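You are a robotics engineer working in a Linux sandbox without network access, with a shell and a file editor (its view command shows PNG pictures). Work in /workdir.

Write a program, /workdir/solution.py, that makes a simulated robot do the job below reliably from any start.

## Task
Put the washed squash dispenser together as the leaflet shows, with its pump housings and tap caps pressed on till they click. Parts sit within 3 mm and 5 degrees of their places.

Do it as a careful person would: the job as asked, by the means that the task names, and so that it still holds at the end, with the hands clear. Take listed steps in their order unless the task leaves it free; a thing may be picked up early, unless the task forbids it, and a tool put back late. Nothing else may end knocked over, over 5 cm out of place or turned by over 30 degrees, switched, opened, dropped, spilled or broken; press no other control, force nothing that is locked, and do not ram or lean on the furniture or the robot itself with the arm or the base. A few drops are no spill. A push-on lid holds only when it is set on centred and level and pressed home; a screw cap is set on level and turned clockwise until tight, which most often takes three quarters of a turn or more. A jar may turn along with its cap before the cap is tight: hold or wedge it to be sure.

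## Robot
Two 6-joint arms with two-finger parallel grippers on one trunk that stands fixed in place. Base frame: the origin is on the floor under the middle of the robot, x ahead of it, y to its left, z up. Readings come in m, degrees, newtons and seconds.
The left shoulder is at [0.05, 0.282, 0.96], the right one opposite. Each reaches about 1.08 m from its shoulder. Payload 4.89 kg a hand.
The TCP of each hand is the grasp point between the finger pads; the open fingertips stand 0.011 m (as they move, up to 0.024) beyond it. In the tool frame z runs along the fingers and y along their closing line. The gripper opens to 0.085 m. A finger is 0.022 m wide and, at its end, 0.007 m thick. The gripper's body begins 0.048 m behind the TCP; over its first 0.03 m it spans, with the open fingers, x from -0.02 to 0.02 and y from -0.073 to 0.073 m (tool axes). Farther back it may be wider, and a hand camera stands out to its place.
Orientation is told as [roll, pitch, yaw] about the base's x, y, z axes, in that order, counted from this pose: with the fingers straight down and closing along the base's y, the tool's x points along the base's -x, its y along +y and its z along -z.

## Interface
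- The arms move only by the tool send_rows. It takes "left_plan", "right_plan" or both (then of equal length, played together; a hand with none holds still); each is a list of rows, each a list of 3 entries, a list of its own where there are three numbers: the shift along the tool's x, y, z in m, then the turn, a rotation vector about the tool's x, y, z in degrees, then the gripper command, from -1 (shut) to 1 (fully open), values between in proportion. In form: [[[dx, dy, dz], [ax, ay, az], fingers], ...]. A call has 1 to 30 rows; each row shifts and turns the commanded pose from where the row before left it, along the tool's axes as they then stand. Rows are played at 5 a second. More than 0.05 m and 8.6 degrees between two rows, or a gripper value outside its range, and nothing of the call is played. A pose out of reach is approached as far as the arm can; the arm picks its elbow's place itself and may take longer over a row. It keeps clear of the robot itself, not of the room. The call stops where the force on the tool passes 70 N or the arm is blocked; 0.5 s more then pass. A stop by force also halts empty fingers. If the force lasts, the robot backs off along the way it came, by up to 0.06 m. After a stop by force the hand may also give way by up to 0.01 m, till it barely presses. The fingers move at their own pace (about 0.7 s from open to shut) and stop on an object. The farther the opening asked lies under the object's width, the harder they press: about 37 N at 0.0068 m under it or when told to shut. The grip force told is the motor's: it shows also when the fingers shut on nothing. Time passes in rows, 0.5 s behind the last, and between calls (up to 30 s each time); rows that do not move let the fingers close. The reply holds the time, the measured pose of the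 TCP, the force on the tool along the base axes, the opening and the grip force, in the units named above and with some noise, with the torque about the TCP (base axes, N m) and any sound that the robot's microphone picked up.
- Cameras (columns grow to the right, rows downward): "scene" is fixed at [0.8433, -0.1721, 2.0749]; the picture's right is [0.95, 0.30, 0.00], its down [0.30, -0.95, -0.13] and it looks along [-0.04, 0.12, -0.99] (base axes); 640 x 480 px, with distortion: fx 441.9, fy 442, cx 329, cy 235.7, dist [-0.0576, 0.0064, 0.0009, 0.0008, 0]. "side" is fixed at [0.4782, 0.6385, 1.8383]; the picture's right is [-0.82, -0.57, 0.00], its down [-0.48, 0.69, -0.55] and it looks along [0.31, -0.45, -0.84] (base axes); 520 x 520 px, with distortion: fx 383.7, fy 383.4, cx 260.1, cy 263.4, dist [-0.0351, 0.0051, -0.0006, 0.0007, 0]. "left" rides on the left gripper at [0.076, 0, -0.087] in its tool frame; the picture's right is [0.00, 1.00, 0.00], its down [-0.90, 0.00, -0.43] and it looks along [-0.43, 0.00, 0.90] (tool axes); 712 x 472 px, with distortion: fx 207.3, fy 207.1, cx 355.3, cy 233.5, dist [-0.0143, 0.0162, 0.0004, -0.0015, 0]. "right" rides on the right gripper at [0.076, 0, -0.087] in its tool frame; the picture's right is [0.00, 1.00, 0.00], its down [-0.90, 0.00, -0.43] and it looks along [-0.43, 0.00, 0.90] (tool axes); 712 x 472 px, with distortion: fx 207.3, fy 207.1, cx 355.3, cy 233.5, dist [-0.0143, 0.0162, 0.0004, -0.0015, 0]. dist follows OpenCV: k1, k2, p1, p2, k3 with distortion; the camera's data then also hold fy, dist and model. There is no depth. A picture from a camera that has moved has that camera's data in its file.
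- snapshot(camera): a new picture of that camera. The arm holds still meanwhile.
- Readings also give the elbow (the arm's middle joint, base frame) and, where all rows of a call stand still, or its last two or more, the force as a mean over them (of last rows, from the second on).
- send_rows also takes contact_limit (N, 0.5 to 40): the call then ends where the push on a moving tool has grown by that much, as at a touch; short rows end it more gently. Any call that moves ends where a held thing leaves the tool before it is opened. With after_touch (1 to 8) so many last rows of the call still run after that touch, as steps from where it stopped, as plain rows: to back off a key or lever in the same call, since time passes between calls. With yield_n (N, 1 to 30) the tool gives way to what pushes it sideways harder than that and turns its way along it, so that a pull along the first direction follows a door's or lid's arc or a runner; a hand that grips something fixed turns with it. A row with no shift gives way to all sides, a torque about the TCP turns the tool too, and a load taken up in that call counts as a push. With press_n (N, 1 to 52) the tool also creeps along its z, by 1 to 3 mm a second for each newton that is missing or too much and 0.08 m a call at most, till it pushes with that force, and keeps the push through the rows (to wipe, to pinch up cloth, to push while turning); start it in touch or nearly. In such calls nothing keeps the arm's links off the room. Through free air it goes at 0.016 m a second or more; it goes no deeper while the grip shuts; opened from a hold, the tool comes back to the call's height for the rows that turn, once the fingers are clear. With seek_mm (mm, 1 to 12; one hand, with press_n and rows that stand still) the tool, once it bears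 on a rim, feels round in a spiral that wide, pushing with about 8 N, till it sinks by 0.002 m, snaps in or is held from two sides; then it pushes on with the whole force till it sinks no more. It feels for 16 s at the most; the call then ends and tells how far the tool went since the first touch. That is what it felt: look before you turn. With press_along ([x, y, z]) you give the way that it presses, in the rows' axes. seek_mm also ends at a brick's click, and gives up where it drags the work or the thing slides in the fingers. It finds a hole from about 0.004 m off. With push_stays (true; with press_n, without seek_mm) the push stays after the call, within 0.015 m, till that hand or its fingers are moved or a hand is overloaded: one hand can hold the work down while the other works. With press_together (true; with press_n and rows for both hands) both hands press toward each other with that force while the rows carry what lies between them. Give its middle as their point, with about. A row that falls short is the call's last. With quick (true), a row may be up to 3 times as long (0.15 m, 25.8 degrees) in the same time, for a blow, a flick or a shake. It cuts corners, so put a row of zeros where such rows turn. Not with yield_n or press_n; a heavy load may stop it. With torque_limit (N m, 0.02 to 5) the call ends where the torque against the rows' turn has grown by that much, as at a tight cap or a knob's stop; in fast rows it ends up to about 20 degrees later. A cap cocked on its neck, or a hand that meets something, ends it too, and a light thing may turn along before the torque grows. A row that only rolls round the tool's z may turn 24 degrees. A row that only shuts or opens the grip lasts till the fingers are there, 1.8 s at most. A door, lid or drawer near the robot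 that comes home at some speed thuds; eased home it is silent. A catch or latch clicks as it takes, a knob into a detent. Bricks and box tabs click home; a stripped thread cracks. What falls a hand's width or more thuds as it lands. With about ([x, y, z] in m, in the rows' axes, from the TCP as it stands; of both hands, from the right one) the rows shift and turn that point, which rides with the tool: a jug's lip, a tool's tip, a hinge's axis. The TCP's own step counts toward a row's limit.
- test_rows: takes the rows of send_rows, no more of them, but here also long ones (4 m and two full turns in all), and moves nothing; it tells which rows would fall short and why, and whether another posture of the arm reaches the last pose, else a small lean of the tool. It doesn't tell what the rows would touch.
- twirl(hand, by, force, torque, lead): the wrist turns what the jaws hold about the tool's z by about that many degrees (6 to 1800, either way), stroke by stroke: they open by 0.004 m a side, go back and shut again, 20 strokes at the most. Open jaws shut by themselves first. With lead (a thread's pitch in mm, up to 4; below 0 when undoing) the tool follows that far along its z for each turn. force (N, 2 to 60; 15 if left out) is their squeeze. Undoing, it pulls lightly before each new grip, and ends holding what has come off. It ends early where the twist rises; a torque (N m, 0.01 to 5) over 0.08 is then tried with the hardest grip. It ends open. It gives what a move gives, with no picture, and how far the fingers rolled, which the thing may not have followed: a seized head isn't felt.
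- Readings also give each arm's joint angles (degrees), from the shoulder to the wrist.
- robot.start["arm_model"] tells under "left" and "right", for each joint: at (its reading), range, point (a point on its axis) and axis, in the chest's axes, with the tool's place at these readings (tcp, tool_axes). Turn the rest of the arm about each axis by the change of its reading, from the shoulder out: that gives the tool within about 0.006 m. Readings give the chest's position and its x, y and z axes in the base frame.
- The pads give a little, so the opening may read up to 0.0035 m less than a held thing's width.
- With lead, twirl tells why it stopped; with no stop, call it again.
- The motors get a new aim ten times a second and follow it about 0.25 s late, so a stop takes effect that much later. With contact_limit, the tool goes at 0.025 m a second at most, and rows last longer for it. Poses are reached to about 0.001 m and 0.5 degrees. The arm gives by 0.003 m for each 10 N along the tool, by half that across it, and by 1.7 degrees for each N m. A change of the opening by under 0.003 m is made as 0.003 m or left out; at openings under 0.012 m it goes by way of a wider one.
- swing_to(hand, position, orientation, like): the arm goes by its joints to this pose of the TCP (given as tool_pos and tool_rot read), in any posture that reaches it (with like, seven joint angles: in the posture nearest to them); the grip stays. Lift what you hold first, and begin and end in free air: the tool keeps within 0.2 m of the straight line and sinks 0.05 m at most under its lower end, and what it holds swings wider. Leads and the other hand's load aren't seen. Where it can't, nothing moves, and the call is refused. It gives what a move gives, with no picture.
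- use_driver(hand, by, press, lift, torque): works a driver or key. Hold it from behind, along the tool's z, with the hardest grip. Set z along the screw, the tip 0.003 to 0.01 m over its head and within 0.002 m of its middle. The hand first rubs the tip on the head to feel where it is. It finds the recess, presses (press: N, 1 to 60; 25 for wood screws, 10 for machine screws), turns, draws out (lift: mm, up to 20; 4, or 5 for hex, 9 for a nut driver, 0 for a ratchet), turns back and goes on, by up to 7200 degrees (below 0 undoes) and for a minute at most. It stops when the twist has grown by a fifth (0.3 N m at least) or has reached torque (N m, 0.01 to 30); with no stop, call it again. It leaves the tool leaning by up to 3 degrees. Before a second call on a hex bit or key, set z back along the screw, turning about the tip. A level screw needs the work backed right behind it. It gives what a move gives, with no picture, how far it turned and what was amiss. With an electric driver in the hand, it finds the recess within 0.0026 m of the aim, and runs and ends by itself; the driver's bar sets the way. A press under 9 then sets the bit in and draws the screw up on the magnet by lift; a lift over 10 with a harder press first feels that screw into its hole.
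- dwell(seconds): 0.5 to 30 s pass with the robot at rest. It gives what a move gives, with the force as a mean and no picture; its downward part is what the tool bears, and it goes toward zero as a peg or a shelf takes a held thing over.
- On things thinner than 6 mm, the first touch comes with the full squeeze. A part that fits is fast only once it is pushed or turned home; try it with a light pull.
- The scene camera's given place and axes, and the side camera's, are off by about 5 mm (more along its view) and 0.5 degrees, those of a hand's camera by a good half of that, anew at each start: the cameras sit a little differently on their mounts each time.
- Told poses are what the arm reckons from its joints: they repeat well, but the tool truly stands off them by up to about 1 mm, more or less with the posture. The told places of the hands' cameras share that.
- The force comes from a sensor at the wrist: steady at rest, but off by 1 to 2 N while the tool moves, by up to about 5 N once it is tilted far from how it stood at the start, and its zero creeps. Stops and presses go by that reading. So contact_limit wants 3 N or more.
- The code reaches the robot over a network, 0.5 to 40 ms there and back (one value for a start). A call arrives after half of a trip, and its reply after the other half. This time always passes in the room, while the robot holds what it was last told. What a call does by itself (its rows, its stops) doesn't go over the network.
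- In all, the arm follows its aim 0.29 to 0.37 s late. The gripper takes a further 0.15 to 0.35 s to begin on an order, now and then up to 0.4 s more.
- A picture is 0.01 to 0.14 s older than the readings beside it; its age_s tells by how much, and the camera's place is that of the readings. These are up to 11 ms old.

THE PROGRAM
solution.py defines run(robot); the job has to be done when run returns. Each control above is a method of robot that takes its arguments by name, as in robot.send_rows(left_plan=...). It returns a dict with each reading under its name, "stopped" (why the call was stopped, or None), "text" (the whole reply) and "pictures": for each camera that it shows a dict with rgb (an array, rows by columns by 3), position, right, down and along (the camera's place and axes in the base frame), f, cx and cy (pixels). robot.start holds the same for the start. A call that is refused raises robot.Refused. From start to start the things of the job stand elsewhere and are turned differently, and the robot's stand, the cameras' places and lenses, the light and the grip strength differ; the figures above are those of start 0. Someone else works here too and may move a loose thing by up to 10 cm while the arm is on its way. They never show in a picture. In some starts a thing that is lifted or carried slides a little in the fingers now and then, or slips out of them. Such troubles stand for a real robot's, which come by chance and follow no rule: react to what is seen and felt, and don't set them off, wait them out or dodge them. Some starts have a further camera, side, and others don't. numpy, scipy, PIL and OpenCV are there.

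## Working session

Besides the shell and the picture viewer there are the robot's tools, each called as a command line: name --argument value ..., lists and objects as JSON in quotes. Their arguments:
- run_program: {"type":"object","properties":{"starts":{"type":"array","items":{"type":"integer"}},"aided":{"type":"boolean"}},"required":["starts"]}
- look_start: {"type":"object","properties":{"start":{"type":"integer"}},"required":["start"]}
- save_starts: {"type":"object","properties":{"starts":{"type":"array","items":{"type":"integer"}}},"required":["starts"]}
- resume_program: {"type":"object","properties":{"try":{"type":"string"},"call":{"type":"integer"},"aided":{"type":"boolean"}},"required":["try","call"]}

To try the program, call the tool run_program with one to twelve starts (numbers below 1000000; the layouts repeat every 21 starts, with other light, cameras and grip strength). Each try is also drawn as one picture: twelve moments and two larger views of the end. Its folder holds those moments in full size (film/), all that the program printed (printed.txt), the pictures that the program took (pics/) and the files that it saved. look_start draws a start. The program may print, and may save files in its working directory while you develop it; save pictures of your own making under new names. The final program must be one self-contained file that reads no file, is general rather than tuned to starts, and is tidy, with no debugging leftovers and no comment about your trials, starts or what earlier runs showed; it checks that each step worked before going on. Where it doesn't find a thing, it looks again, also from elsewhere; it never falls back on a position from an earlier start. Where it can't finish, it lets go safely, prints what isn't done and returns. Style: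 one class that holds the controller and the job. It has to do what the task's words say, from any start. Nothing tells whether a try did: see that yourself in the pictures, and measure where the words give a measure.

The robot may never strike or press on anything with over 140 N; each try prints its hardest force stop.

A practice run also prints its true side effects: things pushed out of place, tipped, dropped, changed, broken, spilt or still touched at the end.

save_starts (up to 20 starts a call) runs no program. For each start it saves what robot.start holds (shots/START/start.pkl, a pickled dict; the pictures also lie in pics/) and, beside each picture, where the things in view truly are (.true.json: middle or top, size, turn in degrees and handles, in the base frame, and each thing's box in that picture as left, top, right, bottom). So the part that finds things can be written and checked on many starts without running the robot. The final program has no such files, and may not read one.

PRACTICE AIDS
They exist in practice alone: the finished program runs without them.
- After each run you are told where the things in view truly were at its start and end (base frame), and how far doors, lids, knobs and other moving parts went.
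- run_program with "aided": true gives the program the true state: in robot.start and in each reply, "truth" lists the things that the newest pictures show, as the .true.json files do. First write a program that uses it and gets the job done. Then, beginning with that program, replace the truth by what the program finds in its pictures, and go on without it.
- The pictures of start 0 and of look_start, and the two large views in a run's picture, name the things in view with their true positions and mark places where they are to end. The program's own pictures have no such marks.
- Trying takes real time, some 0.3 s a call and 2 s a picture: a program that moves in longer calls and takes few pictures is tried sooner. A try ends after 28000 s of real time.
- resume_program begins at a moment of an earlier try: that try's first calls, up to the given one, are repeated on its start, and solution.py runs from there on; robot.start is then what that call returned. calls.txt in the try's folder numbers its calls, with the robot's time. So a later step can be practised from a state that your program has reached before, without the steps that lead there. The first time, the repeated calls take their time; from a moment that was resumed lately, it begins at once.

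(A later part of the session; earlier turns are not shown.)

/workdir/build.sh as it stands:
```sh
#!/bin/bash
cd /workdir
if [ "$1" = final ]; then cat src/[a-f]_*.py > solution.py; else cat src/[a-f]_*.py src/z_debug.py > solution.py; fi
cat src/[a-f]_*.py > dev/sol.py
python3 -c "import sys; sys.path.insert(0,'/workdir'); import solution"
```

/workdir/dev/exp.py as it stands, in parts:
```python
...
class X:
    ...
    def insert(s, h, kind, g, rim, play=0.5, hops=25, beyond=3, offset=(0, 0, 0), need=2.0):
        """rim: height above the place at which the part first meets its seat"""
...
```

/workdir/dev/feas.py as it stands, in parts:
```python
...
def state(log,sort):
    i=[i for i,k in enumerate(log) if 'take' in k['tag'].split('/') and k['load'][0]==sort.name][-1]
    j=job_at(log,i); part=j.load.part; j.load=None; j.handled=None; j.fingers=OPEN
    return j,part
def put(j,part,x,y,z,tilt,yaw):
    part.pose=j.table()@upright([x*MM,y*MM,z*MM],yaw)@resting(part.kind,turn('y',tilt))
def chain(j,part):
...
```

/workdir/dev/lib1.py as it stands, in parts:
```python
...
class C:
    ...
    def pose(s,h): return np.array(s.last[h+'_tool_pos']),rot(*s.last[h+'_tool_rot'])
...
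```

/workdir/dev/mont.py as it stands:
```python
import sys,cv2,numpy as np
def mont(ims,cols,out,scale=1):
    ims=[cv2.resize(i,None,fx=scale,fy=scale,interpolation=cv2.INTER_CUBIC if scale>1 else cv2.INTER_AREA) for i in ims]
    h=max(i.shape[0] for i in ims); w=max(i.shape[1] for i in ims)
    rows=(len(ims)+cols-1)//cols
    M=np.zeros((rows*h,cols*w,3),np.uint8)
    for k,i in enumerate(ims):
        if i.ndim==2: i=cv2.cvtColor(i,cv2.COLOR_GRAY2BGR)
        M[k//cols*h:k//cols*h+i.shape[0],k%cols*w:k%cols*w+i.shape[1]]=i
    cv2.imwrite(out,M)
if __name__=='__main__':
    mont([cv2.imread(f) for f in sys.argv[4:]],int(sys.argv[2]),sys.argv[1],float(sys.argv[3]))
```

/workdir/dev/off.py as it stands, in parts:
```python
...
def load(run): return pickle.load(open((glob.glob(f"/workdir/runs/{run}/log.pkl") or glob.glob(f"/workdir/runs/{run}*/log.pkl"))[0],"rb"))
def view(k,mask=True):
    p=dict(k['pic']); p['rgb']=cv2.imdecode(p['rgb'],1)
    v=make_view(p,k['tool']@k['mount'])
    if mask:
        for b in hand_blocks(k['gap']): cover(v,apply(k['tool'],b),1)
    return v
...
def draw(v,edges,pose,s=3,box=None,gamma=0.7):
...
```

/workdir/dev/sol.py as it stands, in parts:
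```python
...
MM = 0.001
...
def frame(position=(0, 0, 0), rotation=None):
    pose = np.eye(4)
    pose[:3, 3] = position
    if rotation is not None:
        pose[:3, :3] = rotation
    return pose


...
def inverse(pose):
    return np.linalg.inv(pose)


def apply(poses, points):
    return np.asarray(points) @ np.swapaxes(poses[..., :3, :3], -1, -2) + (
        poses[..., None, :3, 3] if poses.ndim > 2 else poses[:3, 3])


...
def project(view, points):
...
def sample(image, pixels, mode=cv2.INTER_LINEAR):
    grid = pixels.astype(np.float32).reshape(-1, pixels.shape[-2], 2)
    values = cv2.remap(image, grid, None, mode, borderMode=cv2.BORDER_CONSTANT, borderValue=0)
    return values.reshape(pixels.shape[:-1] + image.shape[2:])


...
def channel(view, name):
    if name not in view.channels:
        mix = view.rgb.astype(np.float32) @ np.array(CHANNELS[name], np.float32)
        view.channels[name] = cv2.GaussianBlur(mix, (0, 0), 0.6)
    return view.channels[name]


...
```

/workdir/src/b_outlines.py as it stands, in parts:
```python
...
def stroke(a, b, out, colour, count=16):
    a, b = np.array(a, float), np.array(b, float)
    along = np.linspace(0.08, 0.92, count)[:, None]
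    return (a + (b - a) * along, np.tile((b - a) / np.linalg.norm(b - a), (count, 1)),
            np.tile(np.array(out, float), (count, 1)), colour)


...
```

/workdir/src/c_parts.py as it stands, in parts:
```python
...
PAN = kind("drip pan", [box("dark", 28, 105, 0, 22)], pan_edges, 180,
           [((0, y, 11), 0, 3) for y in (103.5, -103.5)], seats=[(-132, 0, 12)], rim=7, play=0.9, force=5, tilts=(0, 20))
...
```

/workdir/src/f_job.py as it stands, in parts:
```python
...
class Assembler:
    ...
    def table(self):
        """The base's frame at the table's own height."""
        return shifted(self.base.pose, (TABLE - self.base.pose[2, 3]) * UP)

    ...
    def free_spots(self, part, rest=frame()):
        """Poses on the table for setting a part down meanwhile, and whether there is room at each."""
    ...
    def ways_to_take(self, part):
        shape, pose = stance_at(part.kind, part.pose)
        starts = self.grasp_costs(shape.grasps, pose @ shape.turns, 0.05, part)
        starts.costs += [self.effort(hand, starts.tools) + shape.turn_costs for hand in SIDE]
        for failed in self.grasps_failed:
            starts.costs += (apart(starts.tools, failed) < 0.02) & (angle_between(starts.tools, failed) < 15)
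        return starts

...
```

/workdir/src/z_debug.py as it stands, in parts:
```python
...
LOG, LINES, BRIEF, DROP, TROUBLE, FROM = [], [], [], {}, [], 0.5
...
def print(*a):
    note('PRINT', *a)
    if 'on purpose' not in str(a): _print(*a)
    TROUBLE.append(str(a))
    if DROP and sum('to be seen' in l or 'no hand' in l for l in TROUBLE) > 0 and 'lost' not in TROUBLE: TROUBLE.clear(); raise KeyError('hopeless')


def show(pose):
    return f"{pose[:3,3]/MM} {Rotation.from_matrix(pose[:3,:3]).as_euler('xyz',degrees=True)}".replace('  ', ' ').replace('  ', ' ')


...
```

```bash
cd /workdir && cat dev/off.py dev/cu.py dev/feas.py dev/rs.py dev/ed.py
```

```text
import sys,pickle,glob,time
sys.path.insert(0,'/workdir/dev')
import sol
from sol import *
from mont import mont
np.set_printoptions(precision=1,suppress=True,linewidth=200)
def load(run): return pickle.load(open((glob.glob(f"/workdir/runs/{run}/log.pkl") or glob.glob(f"/workdir/runs/{run}*/log.pkl"))[0],"rb"))
def view(k,mask=True):
    p=dict(k['pic']); p['rgb']=cv2.imdecode(p['rgb'],1)
    v=make_view(p,k['tool']@k['mount'])
    if mask:
        for b in hand_blocks(k['gap']): cover(v,apply(k['tool'],b),1)
    return v
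def show(pose): return f"{pose[:3,3]/MM} {Rotation.from_matrix(pose[:3,:3]).as_euler('xyz',degrees=True)}"
def blank(base):
    j=Assembler.__new__(Assembler); j.base=Record(kind=BASE,pose=base.copy(),seat=None); j.parts=[]; j.load=None; j.surveys=0; j.hand='left'; j.grasps_failed=[]
    return j
def draw(v,edges,pose,s=3,box=None,gamma=0.7):
    pts=[project(v,apply(pose,e[0]*MM)) for e in edges(apply(inverse(pose),v.pose[:3,3])/MM) if len(e[0])]
    P=np.vstack(pts)
    x0,y0=np.maximum(P.min(0)-15,0).astype(int); x1,y1=np.minimum(P.max(0)+15,v.rgb.shape[1::-1]).astype(int)
    if box: x0,y0,x1,y1=box
    im=cv2.resize(v.rgb[y0:y1,x0:x1,::-1],None,fx=s,fy=s,interpolation=cv2.INTER_CUBIC)
    im=(255*(im/255.)**gamma).astype(np.uint8)
    fr=sample(v.free,P,cv2.INTER_NEAREST)
    for p,f in zip(P,fr): cv2.circle(im,(int((p[0]-x0+.5)*s),int((p[1]-y0+.5)*s)),1,(0,255,0) if f else (255,0,255),-1)
    return im
def surveys(pattern):
    for d in sorted(glob.glob(f'/workdir/runs/{pattern}/log.pkl')):
        log=pickle.load(open(d,'rb')); group=[]
        for i,k in enumerate(log+[dict(tag='')]):
            if 'survey' in k['tag'] and len(group)<8: group.append(i)
            elif group:
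                yield d.split('/')[-2],log,group; group=[i] if 'survey' in k['tag'] else []
KINDS={s.name:s for s in SEARCH_ORDER}
def logs(pattern):
    for d in sorted(glob.glob(f'/workdir/runs/{pattern}/log.pkl')): yield d.split('/')[-2],pickle.load(open(d,'rb'))
def sit_views(pattern):
    for run,log in logs(pattern):
        last=None
        for i,k in enumerate(log):
            if k['load']: last=k
            if 'sits' in k['tag'] and i+1<len(log) and 'sits' in log[i+1]['tag'] and not k.get('done'):
                log[i+1]['done']=1; name=last['load'][0]; mid=(k['tool'][:3,3]+log[i+1]['tool'][:3,3])/2
                pose=min([p for n,p,s in k['parts'] if s and n==name],key=lambda p:np.hypot(*(p-last['tool']@last['load'][1])[:2,3]))
                t=[t for t in k['truth'] or [] if t['name']==name]
                t=min(t,key=lambda t:np.hypot(*(t['centre'][:2]-pose[:2,3]))) if t else None
                if t and np.hypot(*(t['centre'][:2]-pose[:2,3]))>0.06: t=None
                yield run,i,KINDS[name],pose,[view(k),view(log[i+1])],t
def sheet(ims,n,size=300):
    out=[]
    for im in ims:
        s=size/max(im.shape[:2]); im=cv2.resize(im,None,fx=s,fy=s,interpolation=cv2.INTER_AREA); c=np.zeros((size,size,3),np.uint8); c[:im.shape[0],:im.shape[1]]=im[:size,:size]; out.append(c)
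    out+=[out[0]*0]*(-len(out)%n)
    cv2.imwrite('/tmp/m.png',np.vstack([np.hstack(out[i:i+n]) for i in range(0,len(out),n)]))
def hand_views(pattern):
    """run, index, kind, grasp, view, pose as gripped (first estimate), truth, number of the look since the grip"""
    for run,log in logs(pattern):
        n=0
        for i,k in enumerate(log):
            if not k['load']: continue
            name,held=k['load']; sort=KINDS[name]
            if 'take' in k['tag'].split('/'): n,held0=0,held
            else: n+=1
            g=min(sort.grasps,key=lambda g:apart(g.tool,inverse(held0))+angle_between(g.tool,inverse(held0))/1000)
            pose=k['tool']@held0; mid=apply(pose,[-0.045*(sort is BOWL),0,0])
            t=[t for t in k['truth'] or [] if t['name']==name and np.linalg.norm(np.array(t['centre'])-mid)<0.08]
            yield run,i,sort,g,view(k),pose,(t[0] if t else None),n
def job_at(log,i):
    """an Assembler with the state logged at look i (no robot)"""
    k=log[i]; j=blank(k['base']); j.hand=k['hand']; j.base.seat=None; j.clicked=False; j.surveys=1
    j.parts=[Record(kind=KINDS[n],pose=p,seat=None) for n,p,s in k['parts']]
    for sort in dict.fromkeys(id(s) for s in LEAFLET_ORDER):
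        for part,(_,_,seated) in zip(j.parts,k['parts']):
            if seated and id(part.kind)==sort: part.seat=min(j.free_seats(part.kind),key=lambda seat:apart(seat.parent.pose@seat.place,part.pose))
    j.reply={}
    for h in SIDE:
        tool=k['tool'] if h==j.hand else frame([0.42,0.3*SIDE[h],1.02],FINGERS_DOWN)
        j.reply.update({h+'_tool_pos':tool[:3,3],h+'_tool_rot':Rotation.from_matrix(tool[:3,:3]@FINGERS_DOWN).as_euler('xyz',degrees=True),h+'_finger_gap':k['gap']})
    j.fingers=k['gap']; j.aim=k['tool']
    if k['load']:
        sort=KINDS[k['load'][0]]; held=k['load'][1]
        g=min(sort.grasps,key=lambda g:apart(g.tool,inverse(held))+angle_between(g.tool,inverse(held))/1000)
        j.load=Record(part=[p for p in j.parts if p.kind is sort and not p.seat][0],grasp=g,held=held); j.fingers=0
    return j
"""cu.py RUN:LOOK[:R] ... : the three close-ups from that look on, cut out round the picture's middle"""
import sys; sys.path.insert(0,'/workdir/dev')
from off import *
ims=[]
for a in sys.argv[1:]:
    run,i,name,*r=a.split(':'); log=load(run); i=int(i); R=float(r[0]) if r else 130
    ts=[t for k in log[max(i-8,0):i+3] for t in k['truth'] or [] if t['name'].endswith(name)]
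    P=np.array(min(ts[::-1],key=lambda t:np.hypot(*(t['centre'][:2]-log[i+1]['tool'][:2,3]-apply(log[i]['base'],[0.1,0,0])[:2]+log[i]['base'][:2,3])))['centre']) if ts else apply(log[i+1]['tool'],[0,0,0])+[0.1,0,-0.1]
    for j in range(i,i+3):
        v=view(log[j]); px=project(v,P[None])[0]; h=int(R*MM*207/np.linalg.norm(v.pose[:3,3]-P))
        im=cv2.getRectSubPix(v.rgb[:,:,::-1].copy(),(2*h,2*h),tuple(map(float,px)))
        im=(255*(cv2.resize(im,(400,400),interpolation=cv2.INTER_CUBIC)/255.)**0.6).astype(np.uint8)
        cv2.putText(im,f'{run[9:]} {j}',(3,16),0,0.55,(0,255,255),2); ims.append(im)
sheet(ims,6 if len(ims)>6 else 3,300 if len(ims)>6 else 400)
"""feasibility of plans for strays at made-up poses"""
import sys; sys.path.insert(0,'/workdir/dev')
from off import *
def state(log,sort):
    i=[i for i,k in enumerate(log) if 'take' in k['tag'].split('/') and k['load'][0]==sort.name][-1]
    j=job_at(log,i); part=j.load.part; j.load=None; j.handled=None; j.fingers=OPEN
    return j,part
def put(j,part,x,y,z,tilt,yaw):
    part.pose=j.table()@upright([x*MM,y*MM,z*MM],yaw)@resting(part.kind,turn('y',tilt))
def chain(j,part):
    out=[]
    for _ in range(5):
        try: way=j.plan(part.kind)
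        except RuntimeError as e: return out+['FAIL']
        a,b=way.start@way.grasp.tool,way.end@way.grasp.tool
        out.append(f"{'' if way.part is part else way.part.kind.name}{way.cost:.0f}:{180-tilt_of(a):.0f}>{180-tilt_of(b):.0f}")
        if way.seat: return out
        way.part.pose=way.end
        if part.kind is IMPELLER and tilt_of(way.end)>1: way.part.pose=upright([*way.end[:2,3],TABLE])
    return out+['LONG']
if __name__=='__main__':
    cases=[(IMPELLER,-230,200,0,180),(CAP,-230,-200,0,180),(HOUSING,-220,60,0,138),(HOUSING,-220,60,0,180),(SEAL,-60,0,142,5),(SEAL,-60,100,135,0),(BUSH,-70,30,135,0),(BUSH,-70,70,135,90),(BUSH,30,20,135,90),(IMPELLER,-65,40,135,180),
           (HOUSING,-132,40,33,0),(HOUSING,-132,40,33,90),(TUBE,-70,60,135,90),(TUBE,-132,60,33,90),(PISTON,-132,60,33,90),(PISTON,-132,63,33,0),(CAP,-132,63,33,0),(CAP,-132,63,33,90),(CAP,-132,63,33,180),(CAP,-190,63,0,90),(BUSH,-180,63,0,90),(BUSH,-132,63,33,90),(SEAL,-190,63,0,20),(BUSH,-40,140,0,90),(IMPELLER,-40,152,0,0)]
    for run in sys.argv[1:]:
        log=load(run)
        for sort,x,y,z,tilt in cases:
            res=[];t=time.time()
            for yaw in (0,50,90,200) if tilt%180 else (0,):
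                j,part=state(log,sort); put(j,part,x,y,z,tilt,yaw); res.append(' '.join(chain(j,part)))
            print(sort.name.split()[-1][:4],x,y,z,tilt,f'{time.time()-t:.0f}s',' | '.join(res),flush=True)
"""rs.py RUN LOOK [n]: resume program for the survey after a drop logged at that look; installs n parts."""
import sys,pickle,base64,subprocess,re
subprocess.run('/workdir/build.sh',check=True)
sys.path.insert(0,'/workdir/dev')
from st import *
run,i=sys.argv[1],int(sys.argv[2]); n=int(sys.argv[3]) if len(sys.argv)>3 else 1
(_,log,look,sort,pos),=[e for e in events(run) if e[0]==run and e[2]==i]
j,_=setup(log,look,sort); k=log[i]
parts=[(p.kind.name,p.pose,bool(p.seat)) for p in j.parts]+[(sort.name,j.table()@frame(pos),False)]
state=dict(mounts=k['mounts'],hand=k['hand'],base=k['base'],parts=parts,load=None,call=k['call']-1)
open('/workdir/solution.py','a').write(f"""
import base64
STATE = pickle.loads(base64.b64decode({base64.b64encode(pickle.dumps(state))!r}))
def experiment(job):
    job.handled = job.parts[-1]
    job.survey()
    for sort in job.left_to_do()[:{n}]: job.install(sort)
""")
print(run,'call',k['call']-1,sort.name,pos/MM)
def sub(p,*pairs):
    s=open(p).read()
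    for a,b in zip(pairs[::2],pairs[1::2]):
        assert s.count(a)==1,(p,s.count(a),a)
        s=s.replace(a,b)
    open(p,'w').write(s)
def between(p,a,b,new):
    s=open(p).read(); i=s.index(a); j=s.index(b,i) if b else len(s)
    open(p,'w').write(s[:i]+new+s[j:])
```

```bash
cd /workdir && for d in runs/027_* runs/030_*; do grep -A1 "SLIP" $d/notes.txt | grep -v '^--' | paste - - | cut -c1-170 | sed "s|^|${d#runs/} |"; done; echo; for d in runs/030_*; do echo -n "${d#runs/} "; grep -c "DROP" $d/notes.txt; done | paste -s
```

```text
027_start21    SLIP [-171.2 -221.9 77.9] [-180. -40. 133.2] look 227 move rise	PRINT trying again: the tap piston slipped out of the fingers
027_start22    SLIP [-151.3 -74. 164.8] [-179.7 -40. 50.5] look 75 take install	PRINT trying again: the bowl seal slipped out of the fingers
027_start22    SLIP [-235.5 -63.8 81.2] [-179.9 -39.8 -59.9] look 84 move rise	PRINT trying again: the bowl seal slipped out of the fingers
027_start23    SLIP [-86.6 230.7 320. ] [-179.7 -40.1 -89.6] look 197 take install	PRINT trying again: the dispenser bowl slipped out of the fingers
027_start31    SLIP [ -39.2 -102.2 225.8] [-179.7 -40. 49.6] look 108 swing line_up	PRINT trying again: the bowl seal slipped out of the fingers
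027_start31    SLIP [-188.6 -173.8 112.8] [180. -40.4 -33.3] look 325 take install	PRINT trying again: the tap piston slipped out of the fingers
027_start31    SLIP [ -2.7 -264.2 221.9] [179.8 -40.4 90.1] look 423 take install	PRINT trying again: the bowl lid slipped out of the fingers
027_start35    SLIP [-220.2 -93.4 78.5] [179.9 -39.9 91.4] look 196 move rise	PRINT trying again: the tap piston slipped out of the fingers
027_start35    SLIP [-185.7 -3.9 202.2] [179.9 -39.8 -9.7] look 238 take install	PRINT trying again: the tap cap slipped out of the fingers
027_start35    SLIP [ -0.2 -378.4 90.7] [ 179.9 -31.8 -178.5] look 271 move rise	PRINT trying again: the bowl lid slipped out of the fingers
027_start35    SLIP [ -7.9 -345.2 75.9] [ 179.5 -40.4 -119.5] look 297 swing set_down	PRINT trying again: the bowl lid slipped out of the fingers
030_start42    SLIP [-234. 458.3 78.7] [179.7 -39.8 47.6] look 27 move rise	PRINT trying again: the bowl seal slipped out of the fingers
030_start42    SLIP [-120.7 -413. 78.4] [179.6 -39.9 -73.5] look 122 take install	PRINT trying again: the impeller slipped out of the fingers
030_start53    SLIP [-74.5 184.9 366.1] [179.6 -39.8 -89.4] look 141 take install	PRINT trying again: the dispenser bowl slipped out of the fingers
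030_start53    SLIP [-196.7 292.8 79.3] [-179.8 -39.5 -178.2] look 187 take install	PRINT trying again: the tap cap slipped out of the fingers

030_start42 6	030_start43 1	030_start45 2	030_start48 1	030_start50 2	030_start53 5	030_start54 2	030_start55 4	030_start56 1	030_start57 4	030_start58 5	030_start59 2
```

```bash
cd /workdir && for d in runs/030_*; do echo "== ${d#runs/}"; grep -E "DROP|HOPELESS" $d/notes.txt | cut -c1-120; done
```

```text
== 030_start42
   DROP bowl seal 15 of 29 [-136.2 190.7 114. ] [ 0.2 0.2 -49.8] look 60
   DROP impeller 10 of 18 [ -81. -195.1 136.6] [ -0.4 0. -20.3] look 101
   DROP impeller 12 of 17 [ 1.1 -53.7 210.3] [ 0.2 -0.4 50. ] look 146
HOPELESS impeller look 171
   DROP spray tube 16 of 25 [ -13.9 -229.3 99.7] [ 0.1 -0.1 -19.6] look 185
   DROP spray tube 37 of 40 [-38.5 3.9 204.7] [-0.1 0.2 50.2] look 211
   DROP dispenser bowl 13 of 17 [ -5.6 136.8 256.6] [ 0.1 0.9 -0.3] look 245
== 030_start43
   DROP drip grid 24 of 42 [-205.7 283.8 89.1] [ 0.4 -0.2 30.4] look 28
== 030_start45
   DROP drip pan 5 of 6 [-154.3 -7.9 46.2] [-0.4 0.3 -0.4] look 10
HOPELESS drip pan look 21
    if DROP and sum('to be seen' in l or 'no hand' in l for l in TROUBLE) > 0 and 'lost' not in TROUBLE: TROUBLE.clear()
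== 030_start48
   DROP drip pan 4 of 5 [-154.1 9. 45.8] [-0.8 -0.2 0. ] look 10
== 030_start50
   DROP drip pan 4 of 4 [-175.8 -18.2 45.9] [-0.1 -0.3 0. ] look 10
HOPELESS drip pan look 21
    if DROP and sum('to be seen' in l or 'no hand' in l for l in TROUBLE) > 0 and 'lost' not in TROUBLE: TROUBLE.clear()
== 030_start53
   DROP drip grid 30 of 37 [-238.2 93.8 50.7] [-0. 0.1 0. ] look 24
   DROP pump bush 18 of 20 [-21.1 -98.6 176.9] [ 0.1 -0.4 90.1] look 63
   DROP spray tube 14 of 22 [ -65.7 -199.8 122.8] [ -0.3 -0.1 -70.1] look 119
HOPELESS spray tube look 133
   DROP tap cap 12 of 18 [-137.2 178.3 139.1] [ 0.1 0.2 10.1] look 217
   DROP bowl lid 14 of 29 [ 1.5 273.9 91.2] [ -0.3 0. -179.9] look 249
== 030_start54
   DROP drip pan 3 of 5 [-174.8 10.9 47.8] [-0.5 -0.1 -0.1] look 10
HOPELESS drip pan look 21
    if DROP and sum('to be seen' in l or 'no hand' in l for l in TROUBLE) > 0 and 'lost' not in TROUBLE: TROUBLE.clear()
== 030_start55
   DROP bowl seal 13 of 23 [-154.3 187.1 118.3] [ 0.1 0.5 20.1] look 22
   DROP pump housing 24 of 30 [ -96.9 -152.5 168.4] [ -0.3 0.2 -19.7] look 134
   DROP tap piston 14 of 26 [-213.4 -71.3 48.9] [ 0. 0.2 -9.9] look 183
   DROP bowl lid 25 of 30 [ -3.6 -182.5 289.6] [-0.1 0.2 0.3] look 221
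== 030_start56
   DROP drip grid 16 of 16 [-147.4 17.2 62.5] [-0.2 0. 0.1] look 27
== 030_start57
   DROP drip grid 33 of 62 [-145.4 434.1 51.1] [-0.1 -0.1 83.3] look 35
   DROP pump bush 9 of 15 [ -62.4 -163.7 144.2] [ 0.2 -0.3 -70.1] look 66
   DROP pump bush 15 of 18 [-52.8 29.1 169.5] [ 0. 0.2 20. ] look 97
   DROP impeller 14 of 15 [ -4.8 -85.6 207.7] [ 0.1 -0. 79.9] look 123
== 030_start58
   DROP impeller 16 of 16 [ 15.2 -80.8 200.2] [-0.4 0.1 89.9] look 58
   DROP pump housing 9 of 14 [ -38.1 -151.3 168.6] [ -0.2 0.1 -50.1] look 101
   DROP pump housing 16 of 26 [-154.6 202.5 110.3] [ -0.2 -0.3 -79.6] look 120
   DROP tap cap 10 of 11 [-131.2 85.1 206.9] [ 0.1 0.5 -10.2] look 193
HOPELESS tap cap look 253
   DROP bowl lid 17 of 28 [ 7.3 -242.4 179.3] [ 0.3 0. -0.4] look 261
== 030_start59
   DROP drip pan 3 of 5 [-171.5 1.2 47.7] [-0.3 0.3 -0.5] look 10
HOPELESS drip pan look 21
    if DROP and sum('to be seen' in l or 'no hand' in l for l in TROUBLE) > 0 and 'lost' not in TROUBLE: TROUBLE.clear()
```

```bash
cd /workdir && for s in 48 45 50; do echo "=== $s"; sed -n '/DROP drip pan/,$p' runs/030_start$s/notes.txt | grep -v "find " | cut -c1-220 | head -24; done; echo === 42; sed -n '/DROP dispenser/,$p' runs/030_start42/notes.txt | grep -v "find " | cut -c1-220 | head -20
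```

```text
=== 48
   DROP drip pan 4 of 5 [-154.1 9. 45.8] [-0.8 -0.2 0. ] look 10
PRINT trying again: dropped drip pan on purpose
   strays drip pan 1 9s 0.08 [-164.8   17.4   65.6] t11 | 0.07 [ -50.2 -122.8  149.7] t3 | 0.07 [-154.2  -51.1   36.9] t14
   examine drip pan [-154.4 8.6 45.8] [-0.8 -0.2 0.1] look 18
   look 18 
   look 19 
   look 20 
   strays drip pan 0 4s 0.20 [-143.8   20.9   11. ] t0 | 0.02 [-162.6  -35.6   11. ] t0
   examined False [-154.4 8.6 45.8] [-0.8 -0.2 0.1] tilt 1 truth-est [ 22.1  -8.8 -33.8] tilt 0
   examine drip pan [-163.4 15.8 54.8] [-8.2 -7.4 -1.8] look 21
   look 21 
   look 22 
   look 23 
   strays drip pan 0 6s 0.19 [-144.    21.3   11.1] t0 | 0.02 [-163.7  -36.1   11. ] t0
   examined False [-163.4 15.8 54.8] [-8.2 -7.4 -1.8] tilt 11 truth-est [ 32.4 -17.4 -42.5] tilt 0
   examine drip pan [ -49.6 -123.1 138.7] [-2.8 1.1 86.3] look 24
   look 24 
   look 25 
   look 26 
   strays drip pan 0 2s 0.28 [ -51.8 -102.4  135.6] t7 | 0.13 [ 22.4 -60.2 137.2] t15 | 0.03 [-112.4 -122.8  156. ] t19
   examined False [ -49.6 -123.1 138.7] [-2.8 1.1 86.3] tilt 3 truth-est [ -82.2  122.8 -126.7] tilt 0
   examine drip pan [-156.8 -51.5 26.3] [ 2.2 -13.8 179.1] look 27
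   look 27 
   look 28 
=== 45
   DROP drip pan 5 of 6 [-154.3 -7.9 46.2] [-0.4 0.3 -0.4] look 10
PRINT trying again: dropped drip pan on purpose
   strays drip pan 1 11s 0.22 [-138.9   -9.1   37.8] t24 | 0.14 [-138.7   48.4   38.2] t25 | 0.12 [-139.4  -66.6   38. ] t24
   examine drip pan [-154.4 -8.2 46.2] [-0.4 0.3 -0.3] look 18
   look 18 
   look 19 
   look 20 
   strays drip pan 0 5s 0.32 [-140.4   -9.8   37.1] t13 | 0.04 [-87.3  23.  139.8] t16
   examined True [-142.9 -9.9 26.4] [-0.5 13.4 -0.1] tilt 13 truth-est [-2.8  5.2 -7.1] tilt 0
PRINT trying again: no hand gets the drip pan to its place
HOPELESS drip pan look 21
Traceback (most recent call last):
  File "solution.py", line 1768, in install
    way = self.approach(sort)
  File "solution.py", line 1960, in approach
    way = Assembler.approach(self, sort)
  File "solution.py", line 1531, in approach
    way = self.plan(sort)
  File "solution.py", line 1899, in plan
    way = Assembler.plan(self, sort)
  File "solution.py", line 1522, in plan
    raise RuntimeError(f"no hand gets the {sort.name} to its place")
RuntimeError: no hand gets the drip pan to its place

=== 50
   DROP drip pan 4 of 4 [-175.8 -18.2 45.9] [-0.1 -0.3 0. ] look 10
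PRINT trying again: dropped drip pan on purpose
   TILTED 10 ['drip pan [710.  29. 761.] tilt 22 yaw -90.0']
   strays drip pan 1 15s 0.32 [-188.9  -21.6   22.3] t20 | 0.16 [-12.2 -64.3 181. ] t12 | 0.12 [ -64.9 -137.3  184.5] t20
   examine drip pan [-175.9 -19.1 45.9] [-0.1 -0.3 0.2] look 18
   look 18 
   look 19 
   look 20 
   strays drip pan 0 2s 0.38 [-133.8    0.    11.3] t0 | 0.35 [-191.3  -21.2   11.2] t0 | 0.06 [-202.6  -79.8   11. ] t0
   examined True [-133.8 0.  0.3] [ -0. -0. -180.] tilt 0 truth-est [-57.1 -21.7   9.7] tilt 22
PRINT trying again: no hand gets the drip pan to its place
HOPELESS drip pan look 21
Traceback (most recent call last):
  File "solution.py", line 1768, in install
    way = self.approach(sort)
  File "solution.py", line 1960, in approach
    way = Assembler.approach(self, sort)
  File "solution.py", line 1531, in approach
    way = self.plan(sort)
  File "solution.py", line 1899, in plan
    way = Assembler.plan(self, sort)
  File "solution.py", line 1522, in plan
    raise RuntimeError(f"no hand gets the {sort.name} to its place")
RuntimeError: no hand gets the drip pan to its place
=== 42
   DROP dispenser bowl 13 of 17 [ -5.6 136.8 256.6] [ 0.1 0.9 -0.3] look 245
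   TEXT #961 ['heard: thud']
PRINT trying again: dropped dispenser bowl on purpose
   TILTED 245 ['bowl seal [950. -64. 880.] tilt 180 yaw -64.0', 'impeller [960. -22. 886.] tilt 19 yaw -148.0', 'spray tube [950. -64. 958.] tilt 180 yaw 113.0', 'dispenser bowl [891. 257. 797.] tilt 90 yaw -155.0']
   strays dispenser bowl 1 11s 0.02 [-114.5  265.3   71.8] t4 | 0.02 [-222.2  315.7   67.1] t0 | 0.01 [161.7 296.1  70.2] t2
   examine dispenser bowl [ -5.1 137.5 256.6] [ 0.1 0.9 -0.2] look 253
   look 253 
   look 254 
   look 255 
   strays dispenser bowl 0 2s 0.03 [ 13.6 131.5 268.8] t4 | 0.01 [-86.6 192.9 210.4] t5
   examined False [ -5.1 137.5 256.6] [ 0.1 0.9 -0.2] tilt 1 truth-est [ -33.6  120.3 -267.4] tilt 90
   examine dispenser bowl [-95.9 256.4 4.1] [ -3.5 0.7 -14.3] look 256
   look 256 
   look 257 
   look 258 
   strays dispenser bowl 0 2s 0.04 [-115.6  260.3   67.6] t0
   examined False [-95.9 256.4 4.1] [ -3.5 0.7 -14.3] tilt 4 truth-est [ 55.7  -7.5 -14.7] tilt 90
   examine dispenser bowl [-224.5 294.8 -0.4] [ -0. 0. -96.1] look 259
   look 259 
   look 260 
```

```bash
cd /workdir && python3 dev/cu.py 030_start45:18:pan:150 030_start48:18:pan:150 030_start50:18:pan:150 030_start59:18:pan:150
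```

```text
(no output)
```

View /tmp/m.png

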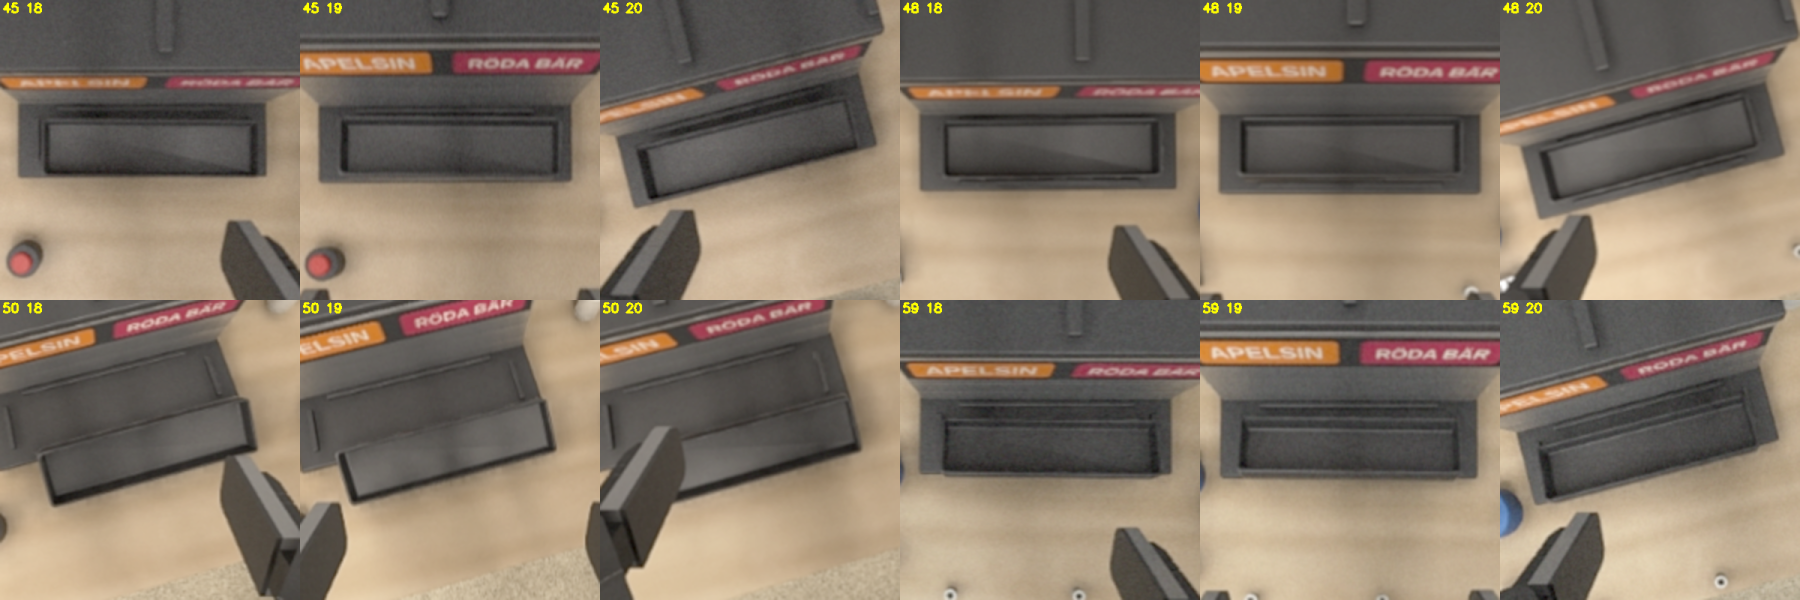

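```bash
cd /workdir && cat > /tmp/t1.py <<'E'
import sys; sys.path.insert(0,'/workdir/dev')
from off import *
def tray(eye, hx=25.5, hy=102.5, fl=2):
    edges=[]
    for out, along in (((1, 0), (0, 1)), ((-1, 0), (0, 1)), ((0, 1), (1, 0)), ((0, -1), (1, 0))):
        middle = np.array(out) * (hx, hy); reach = np.array(along) * (hx, hy)
        inside=(eye[:2] - middle) @ out < 0
        for d,z,c in ([(0,fl,'light'),(0,22,'dark')] if inside else [(2.5,22,'light')]):
            m=middle+d*np.array(out)
            edges.append(stroke([*(m - reach), z], [*(m + reach), z], [*out, 0], c, int(8 + reach.sum() / 4)))
    return edges
log=load('030_start48'); ims=[]
for i in (18,19,20):
    k=log[i]; v=view(k); pose=k['base']@frame([-0.132,0,0.012])
    ims.append(draw(v,tray,pose,s=5,gamma=0.5))
    for pts,tan,out,c in tray(apply(inverse(pose),v.pose[:3,3])/MM):
        ds=np.arange(-5,5.1,1)
        prof=[sample(channel(v,'light'),project(v,apply(pose,(pts+d*out)*MM))).mean() for d in ds]
        print(i,out[0,:2],pts[0,2],c,np.round(prof))
w=max(im.shape[1] for im in ims)
cv2.imwrite('/tmp/m.png',np.vstack([np.pad(im,((0,0),(0,w-im.shape[1]),(0,0))) for im in ims]))
E
python3 /tmp/t1.py
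```

```text
18 [1. 0.] 2.0 light [45. 44. 42. 37. 31. 26. 23. 23. 25. 25. 24.]
18 [1. 0.] 22.0 dark [36. 30. 24. 22. 24. 25. 25. 21. 17. 13. 13.]
18 [-1.  0.] 22.0 light [14. 15. 18. 23. 25. 24. 21. 22. 26. 31. 33.]
18 [0. 1.] 2.0 light [30. 27. 22. 17. 13. 13. 16. 23. 29. 34. 36.]
18 [0. 1.] 22.0 dark [20. 15. 12. 14. 20. 27. 32. 35. 37. 37. 37.]
18 [ 0. -1.] 2.0 light [33. 32. 31. 30. 27. 23. 19. 15. 12. 10. 10.]
18 [ 0. -1.] 22.0 dark [10. 11. 13. 15. 21. 26. 30. 31. 30. 28. 27.]
19 [1. 0.] 2.0 light [41. 41. 42. 41. 39. 33. 25. 21. 17. 18. 20.]
19 [1. 0.] 22.0 dark [20. 17. 17. 21. 25. 28. 27. 24. 21. 22. 25.]
19 [-1.  0.] 22.0 light [23. 24. 26. 30. 31. 31. 29. 28. 27. 25. 25.]
19 [0. 1.] 2.0 light [35. 33. 29. 24. 18. 14. 10. 10. 12. 19. 26.]
19 [0. 1.] 22.0 dark [11.  8.  9. 13. 20. 29. 34. 37. 36. 36. 36.]
19 [ 0. -1.] 2.0 light [34. 33. 32. 29. 26. 22. 17. 15. 14. 15. 18.]
19 [ 0. -1.] 22.0 dark [14. 13. 13. 17. 22. 28. 30. 30. 28. 26. 25.]
20 [1. 0.] 2.0 light [54. 54. 53. 49. 42. 35. 30. 29. 32. 33. 32.]
20 [1. 0.] 22.0 dark [47. 39. 32. 29. 31. 33. 33. 29. 23. 17. 15.]
20 [-1.  0.] 22.0 light [21. 23. 30. 36. 37. 34. 29. 30. 35. 41. 44.]
20 [0. 1.] 2.0 light [48. 46. 42. 36. 28. 20. 15. 13. 12. 12. 14.]
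20 [0. 1.] 22.0 dark [12. 13. 17. 23. 32. 42. 50. 53. 54. 54. 54.]
20 [ 0. -1.] 2.0 light [39. 38. 35. 32. 27. 23. 22. 24. 28. 31. 33.]
20 [ 0. -1.] 22.0 dark [31. 26. 23. 22. 25. 29. 32. 32. 31. 29. 28.]
```

View /tmp/m.png

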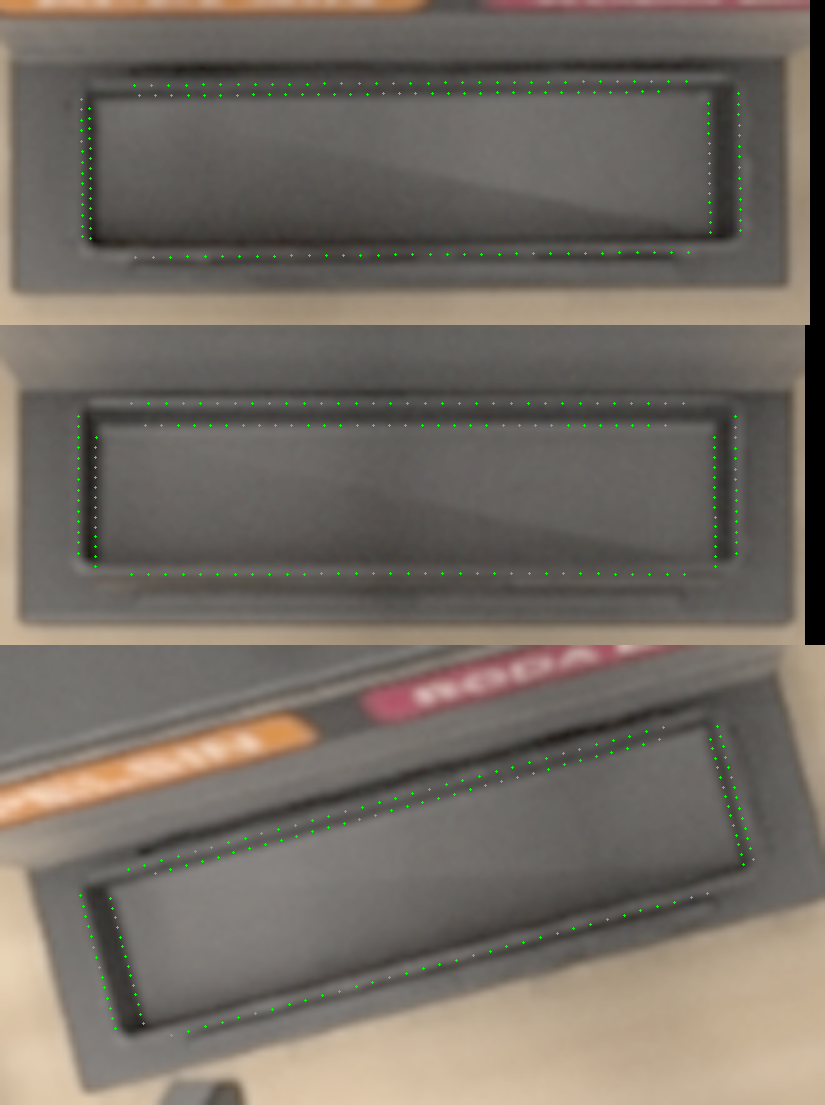

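```bash
cd /workdir && ./build.sh && cat > /tmp/t2.py <<'E'
import sys; sys.path.insert(0,'/workdir/dev')
from feas import *
for s in (45,48,50,54,59):
    log=load(f'030_start{s}')
    j,part=state(log,PAN)
    print(s,'origin',show(inverse(j.table())@part.pose))
    spots,free=j.free_spots(part); print(' free',free.sum())
    for x,y,z,t in ((-146,-5,19,0),(-190,-20,0,-21),(-150,0,12,-10)):
        put(j,part,x,y,z,t,0); st=j.ways_to_take(part); print('  ',x,t,np.isfinite(st.costs).sum(),chain(j,part))
E
python3 /tmp/t2.py
```

```text
45 origin [-257.7  -22.4   -1.1] [ -0.   -0.  174.2]
 free 4
   -146 0 35 ['FAIL']
   -190 -21 40 ['8:61>40', '4:40>40']
   -150 -10 33 ['tap cap2:40>40', 'FAIL']
48 origin [-241.2   14.3   -0.8] [-0.   0.  -2.7]
 free 6
   -146 0 35 ['FAIL']
   -190 -21 40 ['8:53>32', '3:40>40']
   -150 -10 34 ['FAIL']
50 origin [-230.7   -6.    -0.9] [0.  0.  5.4]
 free 0
   -146 0 34 ['FAIL']
   -190 -21 39 ['FAIL']
   -150 -10 32 ['FAIL']
54 origin [-247.3   17.8   -1.6] [0.  0.  4.8]
 free 0
   -146 0 35 ['FAIL']
   -190 -21 41 ['FAIL']
   -150 -10 34 ['FAIL']
59 origin [-233.7    2.1   -0.8] [0.  0.  0.8]
 free 10
   -146 0 35 ['FAIL']
   -190 -21 40 ['8:53>32', '3:40>40']
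   -150 -10 33 ['FAIL']
```

```bash
cd /workdir && for s in 55 53; do echo "=== $s"; grep -n -B14 -A3 "arm was stopped" runs/030_start$s/notes.txt | grep -v "find " | cut -c1-230 | head -40; done; grep -l "force" runs/030_start53/*.txt; grep -n "force" runs/030_start53/notes.txt | head -5 | cut -c1-250
```

```text
=== 55
171-   look 66 
172-   look 67 
173-   look 68 
174-   strays bowl seal 0 2s 0.84 [-124.8  105.8   32.1] t40
175-   examined True [-125.7 102.8 28.2] [ 20.4 34.7 106.9] tilt 40 truth-est [-1.  -0.5  1.9] tilt 141
176-== #207 t=521 bowl seal left cost 16.0 lean 40 w6 from [756.6 176.2 791.9] roll -64 to [730.4 272.8 766.3] roll -60 SETDOWN 0.7s
177-   examine bowl seal [-125.7 102.8 28.2] [ 20.4 34.7 106.9] look 69
178-   look 69 
179-   look 70 
180-   look 71 
181-   strays bowl seal 0 2s 0.87 [-124.8  106.    31.7] t40
182-   examined True [-125.7 102.9 27.9] [ 17.8 35.9 102.4] tilt 40 truth-est [-1.  -0.6  2.3] tilt 141
183-== #213 t=529 bowl seal left cost 16.1 lean 40 w6 from [756.6 176.4 791.5] roll -64 to [730.4 272.8 766.3] roll -60 SETDOWN 2.7s
184-   TEXT #215 ['stopped in row 14 (left hand): the force on the tool passed its limit at 78 N (the readings are from after the stop); the commanded pose is now the measured one']
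185:PRINT trying again: the arm was stopped: stopped in row 14 (left hand): the force on the tool passed its limit at 78 N (the readings are from after the stop); the commanded pose is now the measured one
=== 53
91-   fit look_before 1.00/98 d [-0.6 0.2 -0.1] [0. 0. 0.]
92-== #127 t=291 bowl seal left cost 5.2 lean 40 w6 from [634.9 446.4 769.4] roll 102 to [875.9  71.  930. ] roll 111  0.3s
93-   route 26 rows 0.3s
94-   grip 5.7 38.7N
95-   look 42 truth-est [-0. -2.  2.] tilt 0 yaw 0
96-   fit fitted 1.00/56 d [-0.4 0.3 0. ] [0. 0.2 0. ]
97-   look 43 truth-est [-1. -0.  0.] tilt 1 yaw 0
98-   fit fitted 0.98/55 d [-0.1 0.1 0. ] [ 0. -0.1 -0. ]
99-   look 44 truth-est [-1. -0.  0.] tilt 1 yaw 0
100-   fit fitted 0.98/55 d [-0.1 0.1 0. ] [ 0. -0.1 -0. ]
101-   fit line_up 0.98/222 d [-0.2 1.4 1.1] [-0. -0. 0.4]
102-   lower #142 touch [0.2 0.1 0.1] F [-0.2  0.7  1.1]
103-   lower #149 touch [ 2.5  2.2 23. ] F [ 0.7 -0.5  0.9]
104-   TEXT #169 ['stopped in row 3 (left hand): the force on the tool passed its limit at 70 N (the readings are from after the stop); the commanded pose is now the measured one']
105:PRINT trying again: the arm was stopped: stopped in row 3 (left hand): the force on the tool passed its limit at 70 N (the readings are from after the stop); the commanded pose is now the measured one
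runs/030_start53/notes.txt
runs/030_start53/printed.txt
104:   TEXT #169 ['stopped in row 3 (left hand): the force on the tool passed its limit at 70 N (the readings are from after the stop); the commanded pose is now the measured one']
105:PRINT trying again: the arm was stopped: stopped in row 3 (left hand): the force on the tool passed its limit at 70 N (the readings are from after the stop); the commanded pose is now the measured one
```

```bash
cd /workdir && sed -n '72,92p;103,135p' runs/030_start53/notes.txt | grep -v "find " | cut -c1-200; sed -n '140,172p' runs/030_start53/calls.txt | cut -c1-160
```

```text
== #98 t=240 drip grid right cost 1.4 lean 40 w14 from [653.7  65.1 785.9] roll -150 to [759.5  -0.2 802.1] roll -159  0.0s
   look 35 
   fit look_before 1.00/80 d [-0.4 0. -0.5] [-0. 0. 0.1]
== #100 t=244 drip grid right cost 1.3 lean 40 w14 from [654.1  65.  785.5] roll -150 to [759.5  -0.2 802.1] roll -159  0.0s
   route 6 rows 0.6s
   grip 14.0 40.9N
   look 36 truth-est [-1.  1.  1.] tilt 0 yaw 0
   fit fitted 0.91/62 d [-0.3 0. 0.1] [0.1 0.1 0.1]
   look 37 truth-est [-1. -0.  0.] tilt 0 yaw -0
   fit fitted 0.90/61 d [0.1 0. 0.1] [ 0. -0.1 -0. ]
   look 38 truth-est [-1.  1.  1.] tilt 0 yaw 0
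   fit fitted 0.91/62 d [-0. -0. 0.] [ 0. -0.1 0. ]
   fit line_up 0.92/49 d [-0. -1. -1.1] [-0. -0. -0.3]
   lower #117 touch [ 0.2 -0.1  0.6] F [0.  0.1 1.6]
   look 39 
   look 40  |1.00 [0. 0.2 0.9] [-0. 0.2 0.1] |1.00 [-0. 0.2 1. ] [-0. 0.2 0.1] |1.00 [-0. 0.2 1. ] [-0. 0.2 0.1]
   placed drip grid True truth-est [-1.  0.  1.] tilt 0 yaw 0
== #124 t=279 bowl seal left cost 5.7 lean 40 w6 from [635.3 447.1 769.5] roll 105 to [875.9  71.  930. ] roll 111  0.5s
   look 41 
   fit look_before 1.00/98 d [-0.6 0.2 -0.1] [0. 0. 0.]
== #127 t=291 bowl seal left cost 5.2 lean 40 w6 from [634.9 446.4 769.4] roll 102 to [875.9  71.  930. ] roll 111  0.3s
   lower #149 touch [ 2.5  2.2 23. ] F [ 0.7 -0.5  0.9]
   TEXT #169 ['stopped in row 3 (left hand): the force on the tool passed its limit at 70 N (the readings are from after the stop); the commanded pose is now the measured one']
PRINT trying again: the arm was stopped: stopped in row 3 (left hand): the force on the tool passed its limit at 70 N (the readings are from after the stop); the commanded pose is now the measured one
   lower #195 touch [-0.7 -4.8  0.3] F [-0.5 -0.2  0.9]
   press push_down True 10 steps [-0.8 -4.8 -0.5] F [-0.3  0.4 30.9]
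   look 53 
   look 54  |0.96 [0.5 1.4 0.6] [-0. 0. -0.] |0.99 [0.5 1.5 1.8] [-0. 0.1 -0. ] |0.93 [0.4 1.5 3.6] [-0. 0.1 -0. ]
   placed bowl seal True truth-est [-1.  1. -0.] tilt 0 yaw 0
== #213 t=454 bowl seal left cost 5.7 lean 40 w6 from [802.9 529.  769.8] roll 114 to [883.3 -43.1 931.1] roll 139  0.1s
   look 55 
   fit look_before 0.99/97 d [-1.2 0.3 -0.1] [0. 0. 0.]
== #215 t=459 bowl seal left cost 5.5 lean 40 w6 from [801.5 531.1 769.7] roll 119 to [883.3 -43.1 931.1] roll 139  0.1s
   route 40 rows 0.6s
   grip 5.7 38.9N
   look 56 truth-est [-1. -2.  1.] tilt 0 yaw 0
   fit fitted 1.00/56 d [-0.8 0.3 0. ] [0. 0.2 0. ]
   look 57 truth-est [-1. -1.  1.] tilt 0 yaw 0
   fit fitted 1.00/57 d [0.1 0.1 0. ] [0. 0. 0.]
   look 58 truth-est [-1. -0.  0.] tilt 1 yaw 0
   fit fitted 1.00/56 d [-0.1 -0. 0.1] [-0. 0. -0.]
   fit line_up 1.00/303 d [-0.1 0.6 0.1] [ 0. -0. 0.1]
   lower #230 touch [0.2 0.4 0.1] F [ 0.6 -0.5  1.3]
140 313.7 s send_rows
141 315.2 s send_rows
142 317.7 s send_rows
143 318.7 s send_rows
144 320.0 s send_rows
145 321.9 s send_rows
146 324.2 s send_rows
147 325.6 s send_rows
148 327.1 s send_rows
149 329.2 s send_rows
150 330.5 s send_rows
151 331.7 s send_rows
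152 333.0 s send_rows
153 334.3 s send_rows
154 335.5 s send_rows
155 336.8 s send_rows
156 338.1 s send_rows
157 339.3 s send_rows
158 340.6 s send_rows
159 341.8 s send_rows
160 343.1 s send_rows
161 344.4 s send_rows
162 345.6 s send_rows
163 346.9 s send_rows
164 348.2 s send_rows
165 349.4 s send_rows
166 350.7 s send_rows
167 352.0 s send_rows
168 353.2 s send_rows
169 354.6 s send_rows
170 355.7 s send_rows
171 357.0 s send_rows
172 359.2 s send_rows
```

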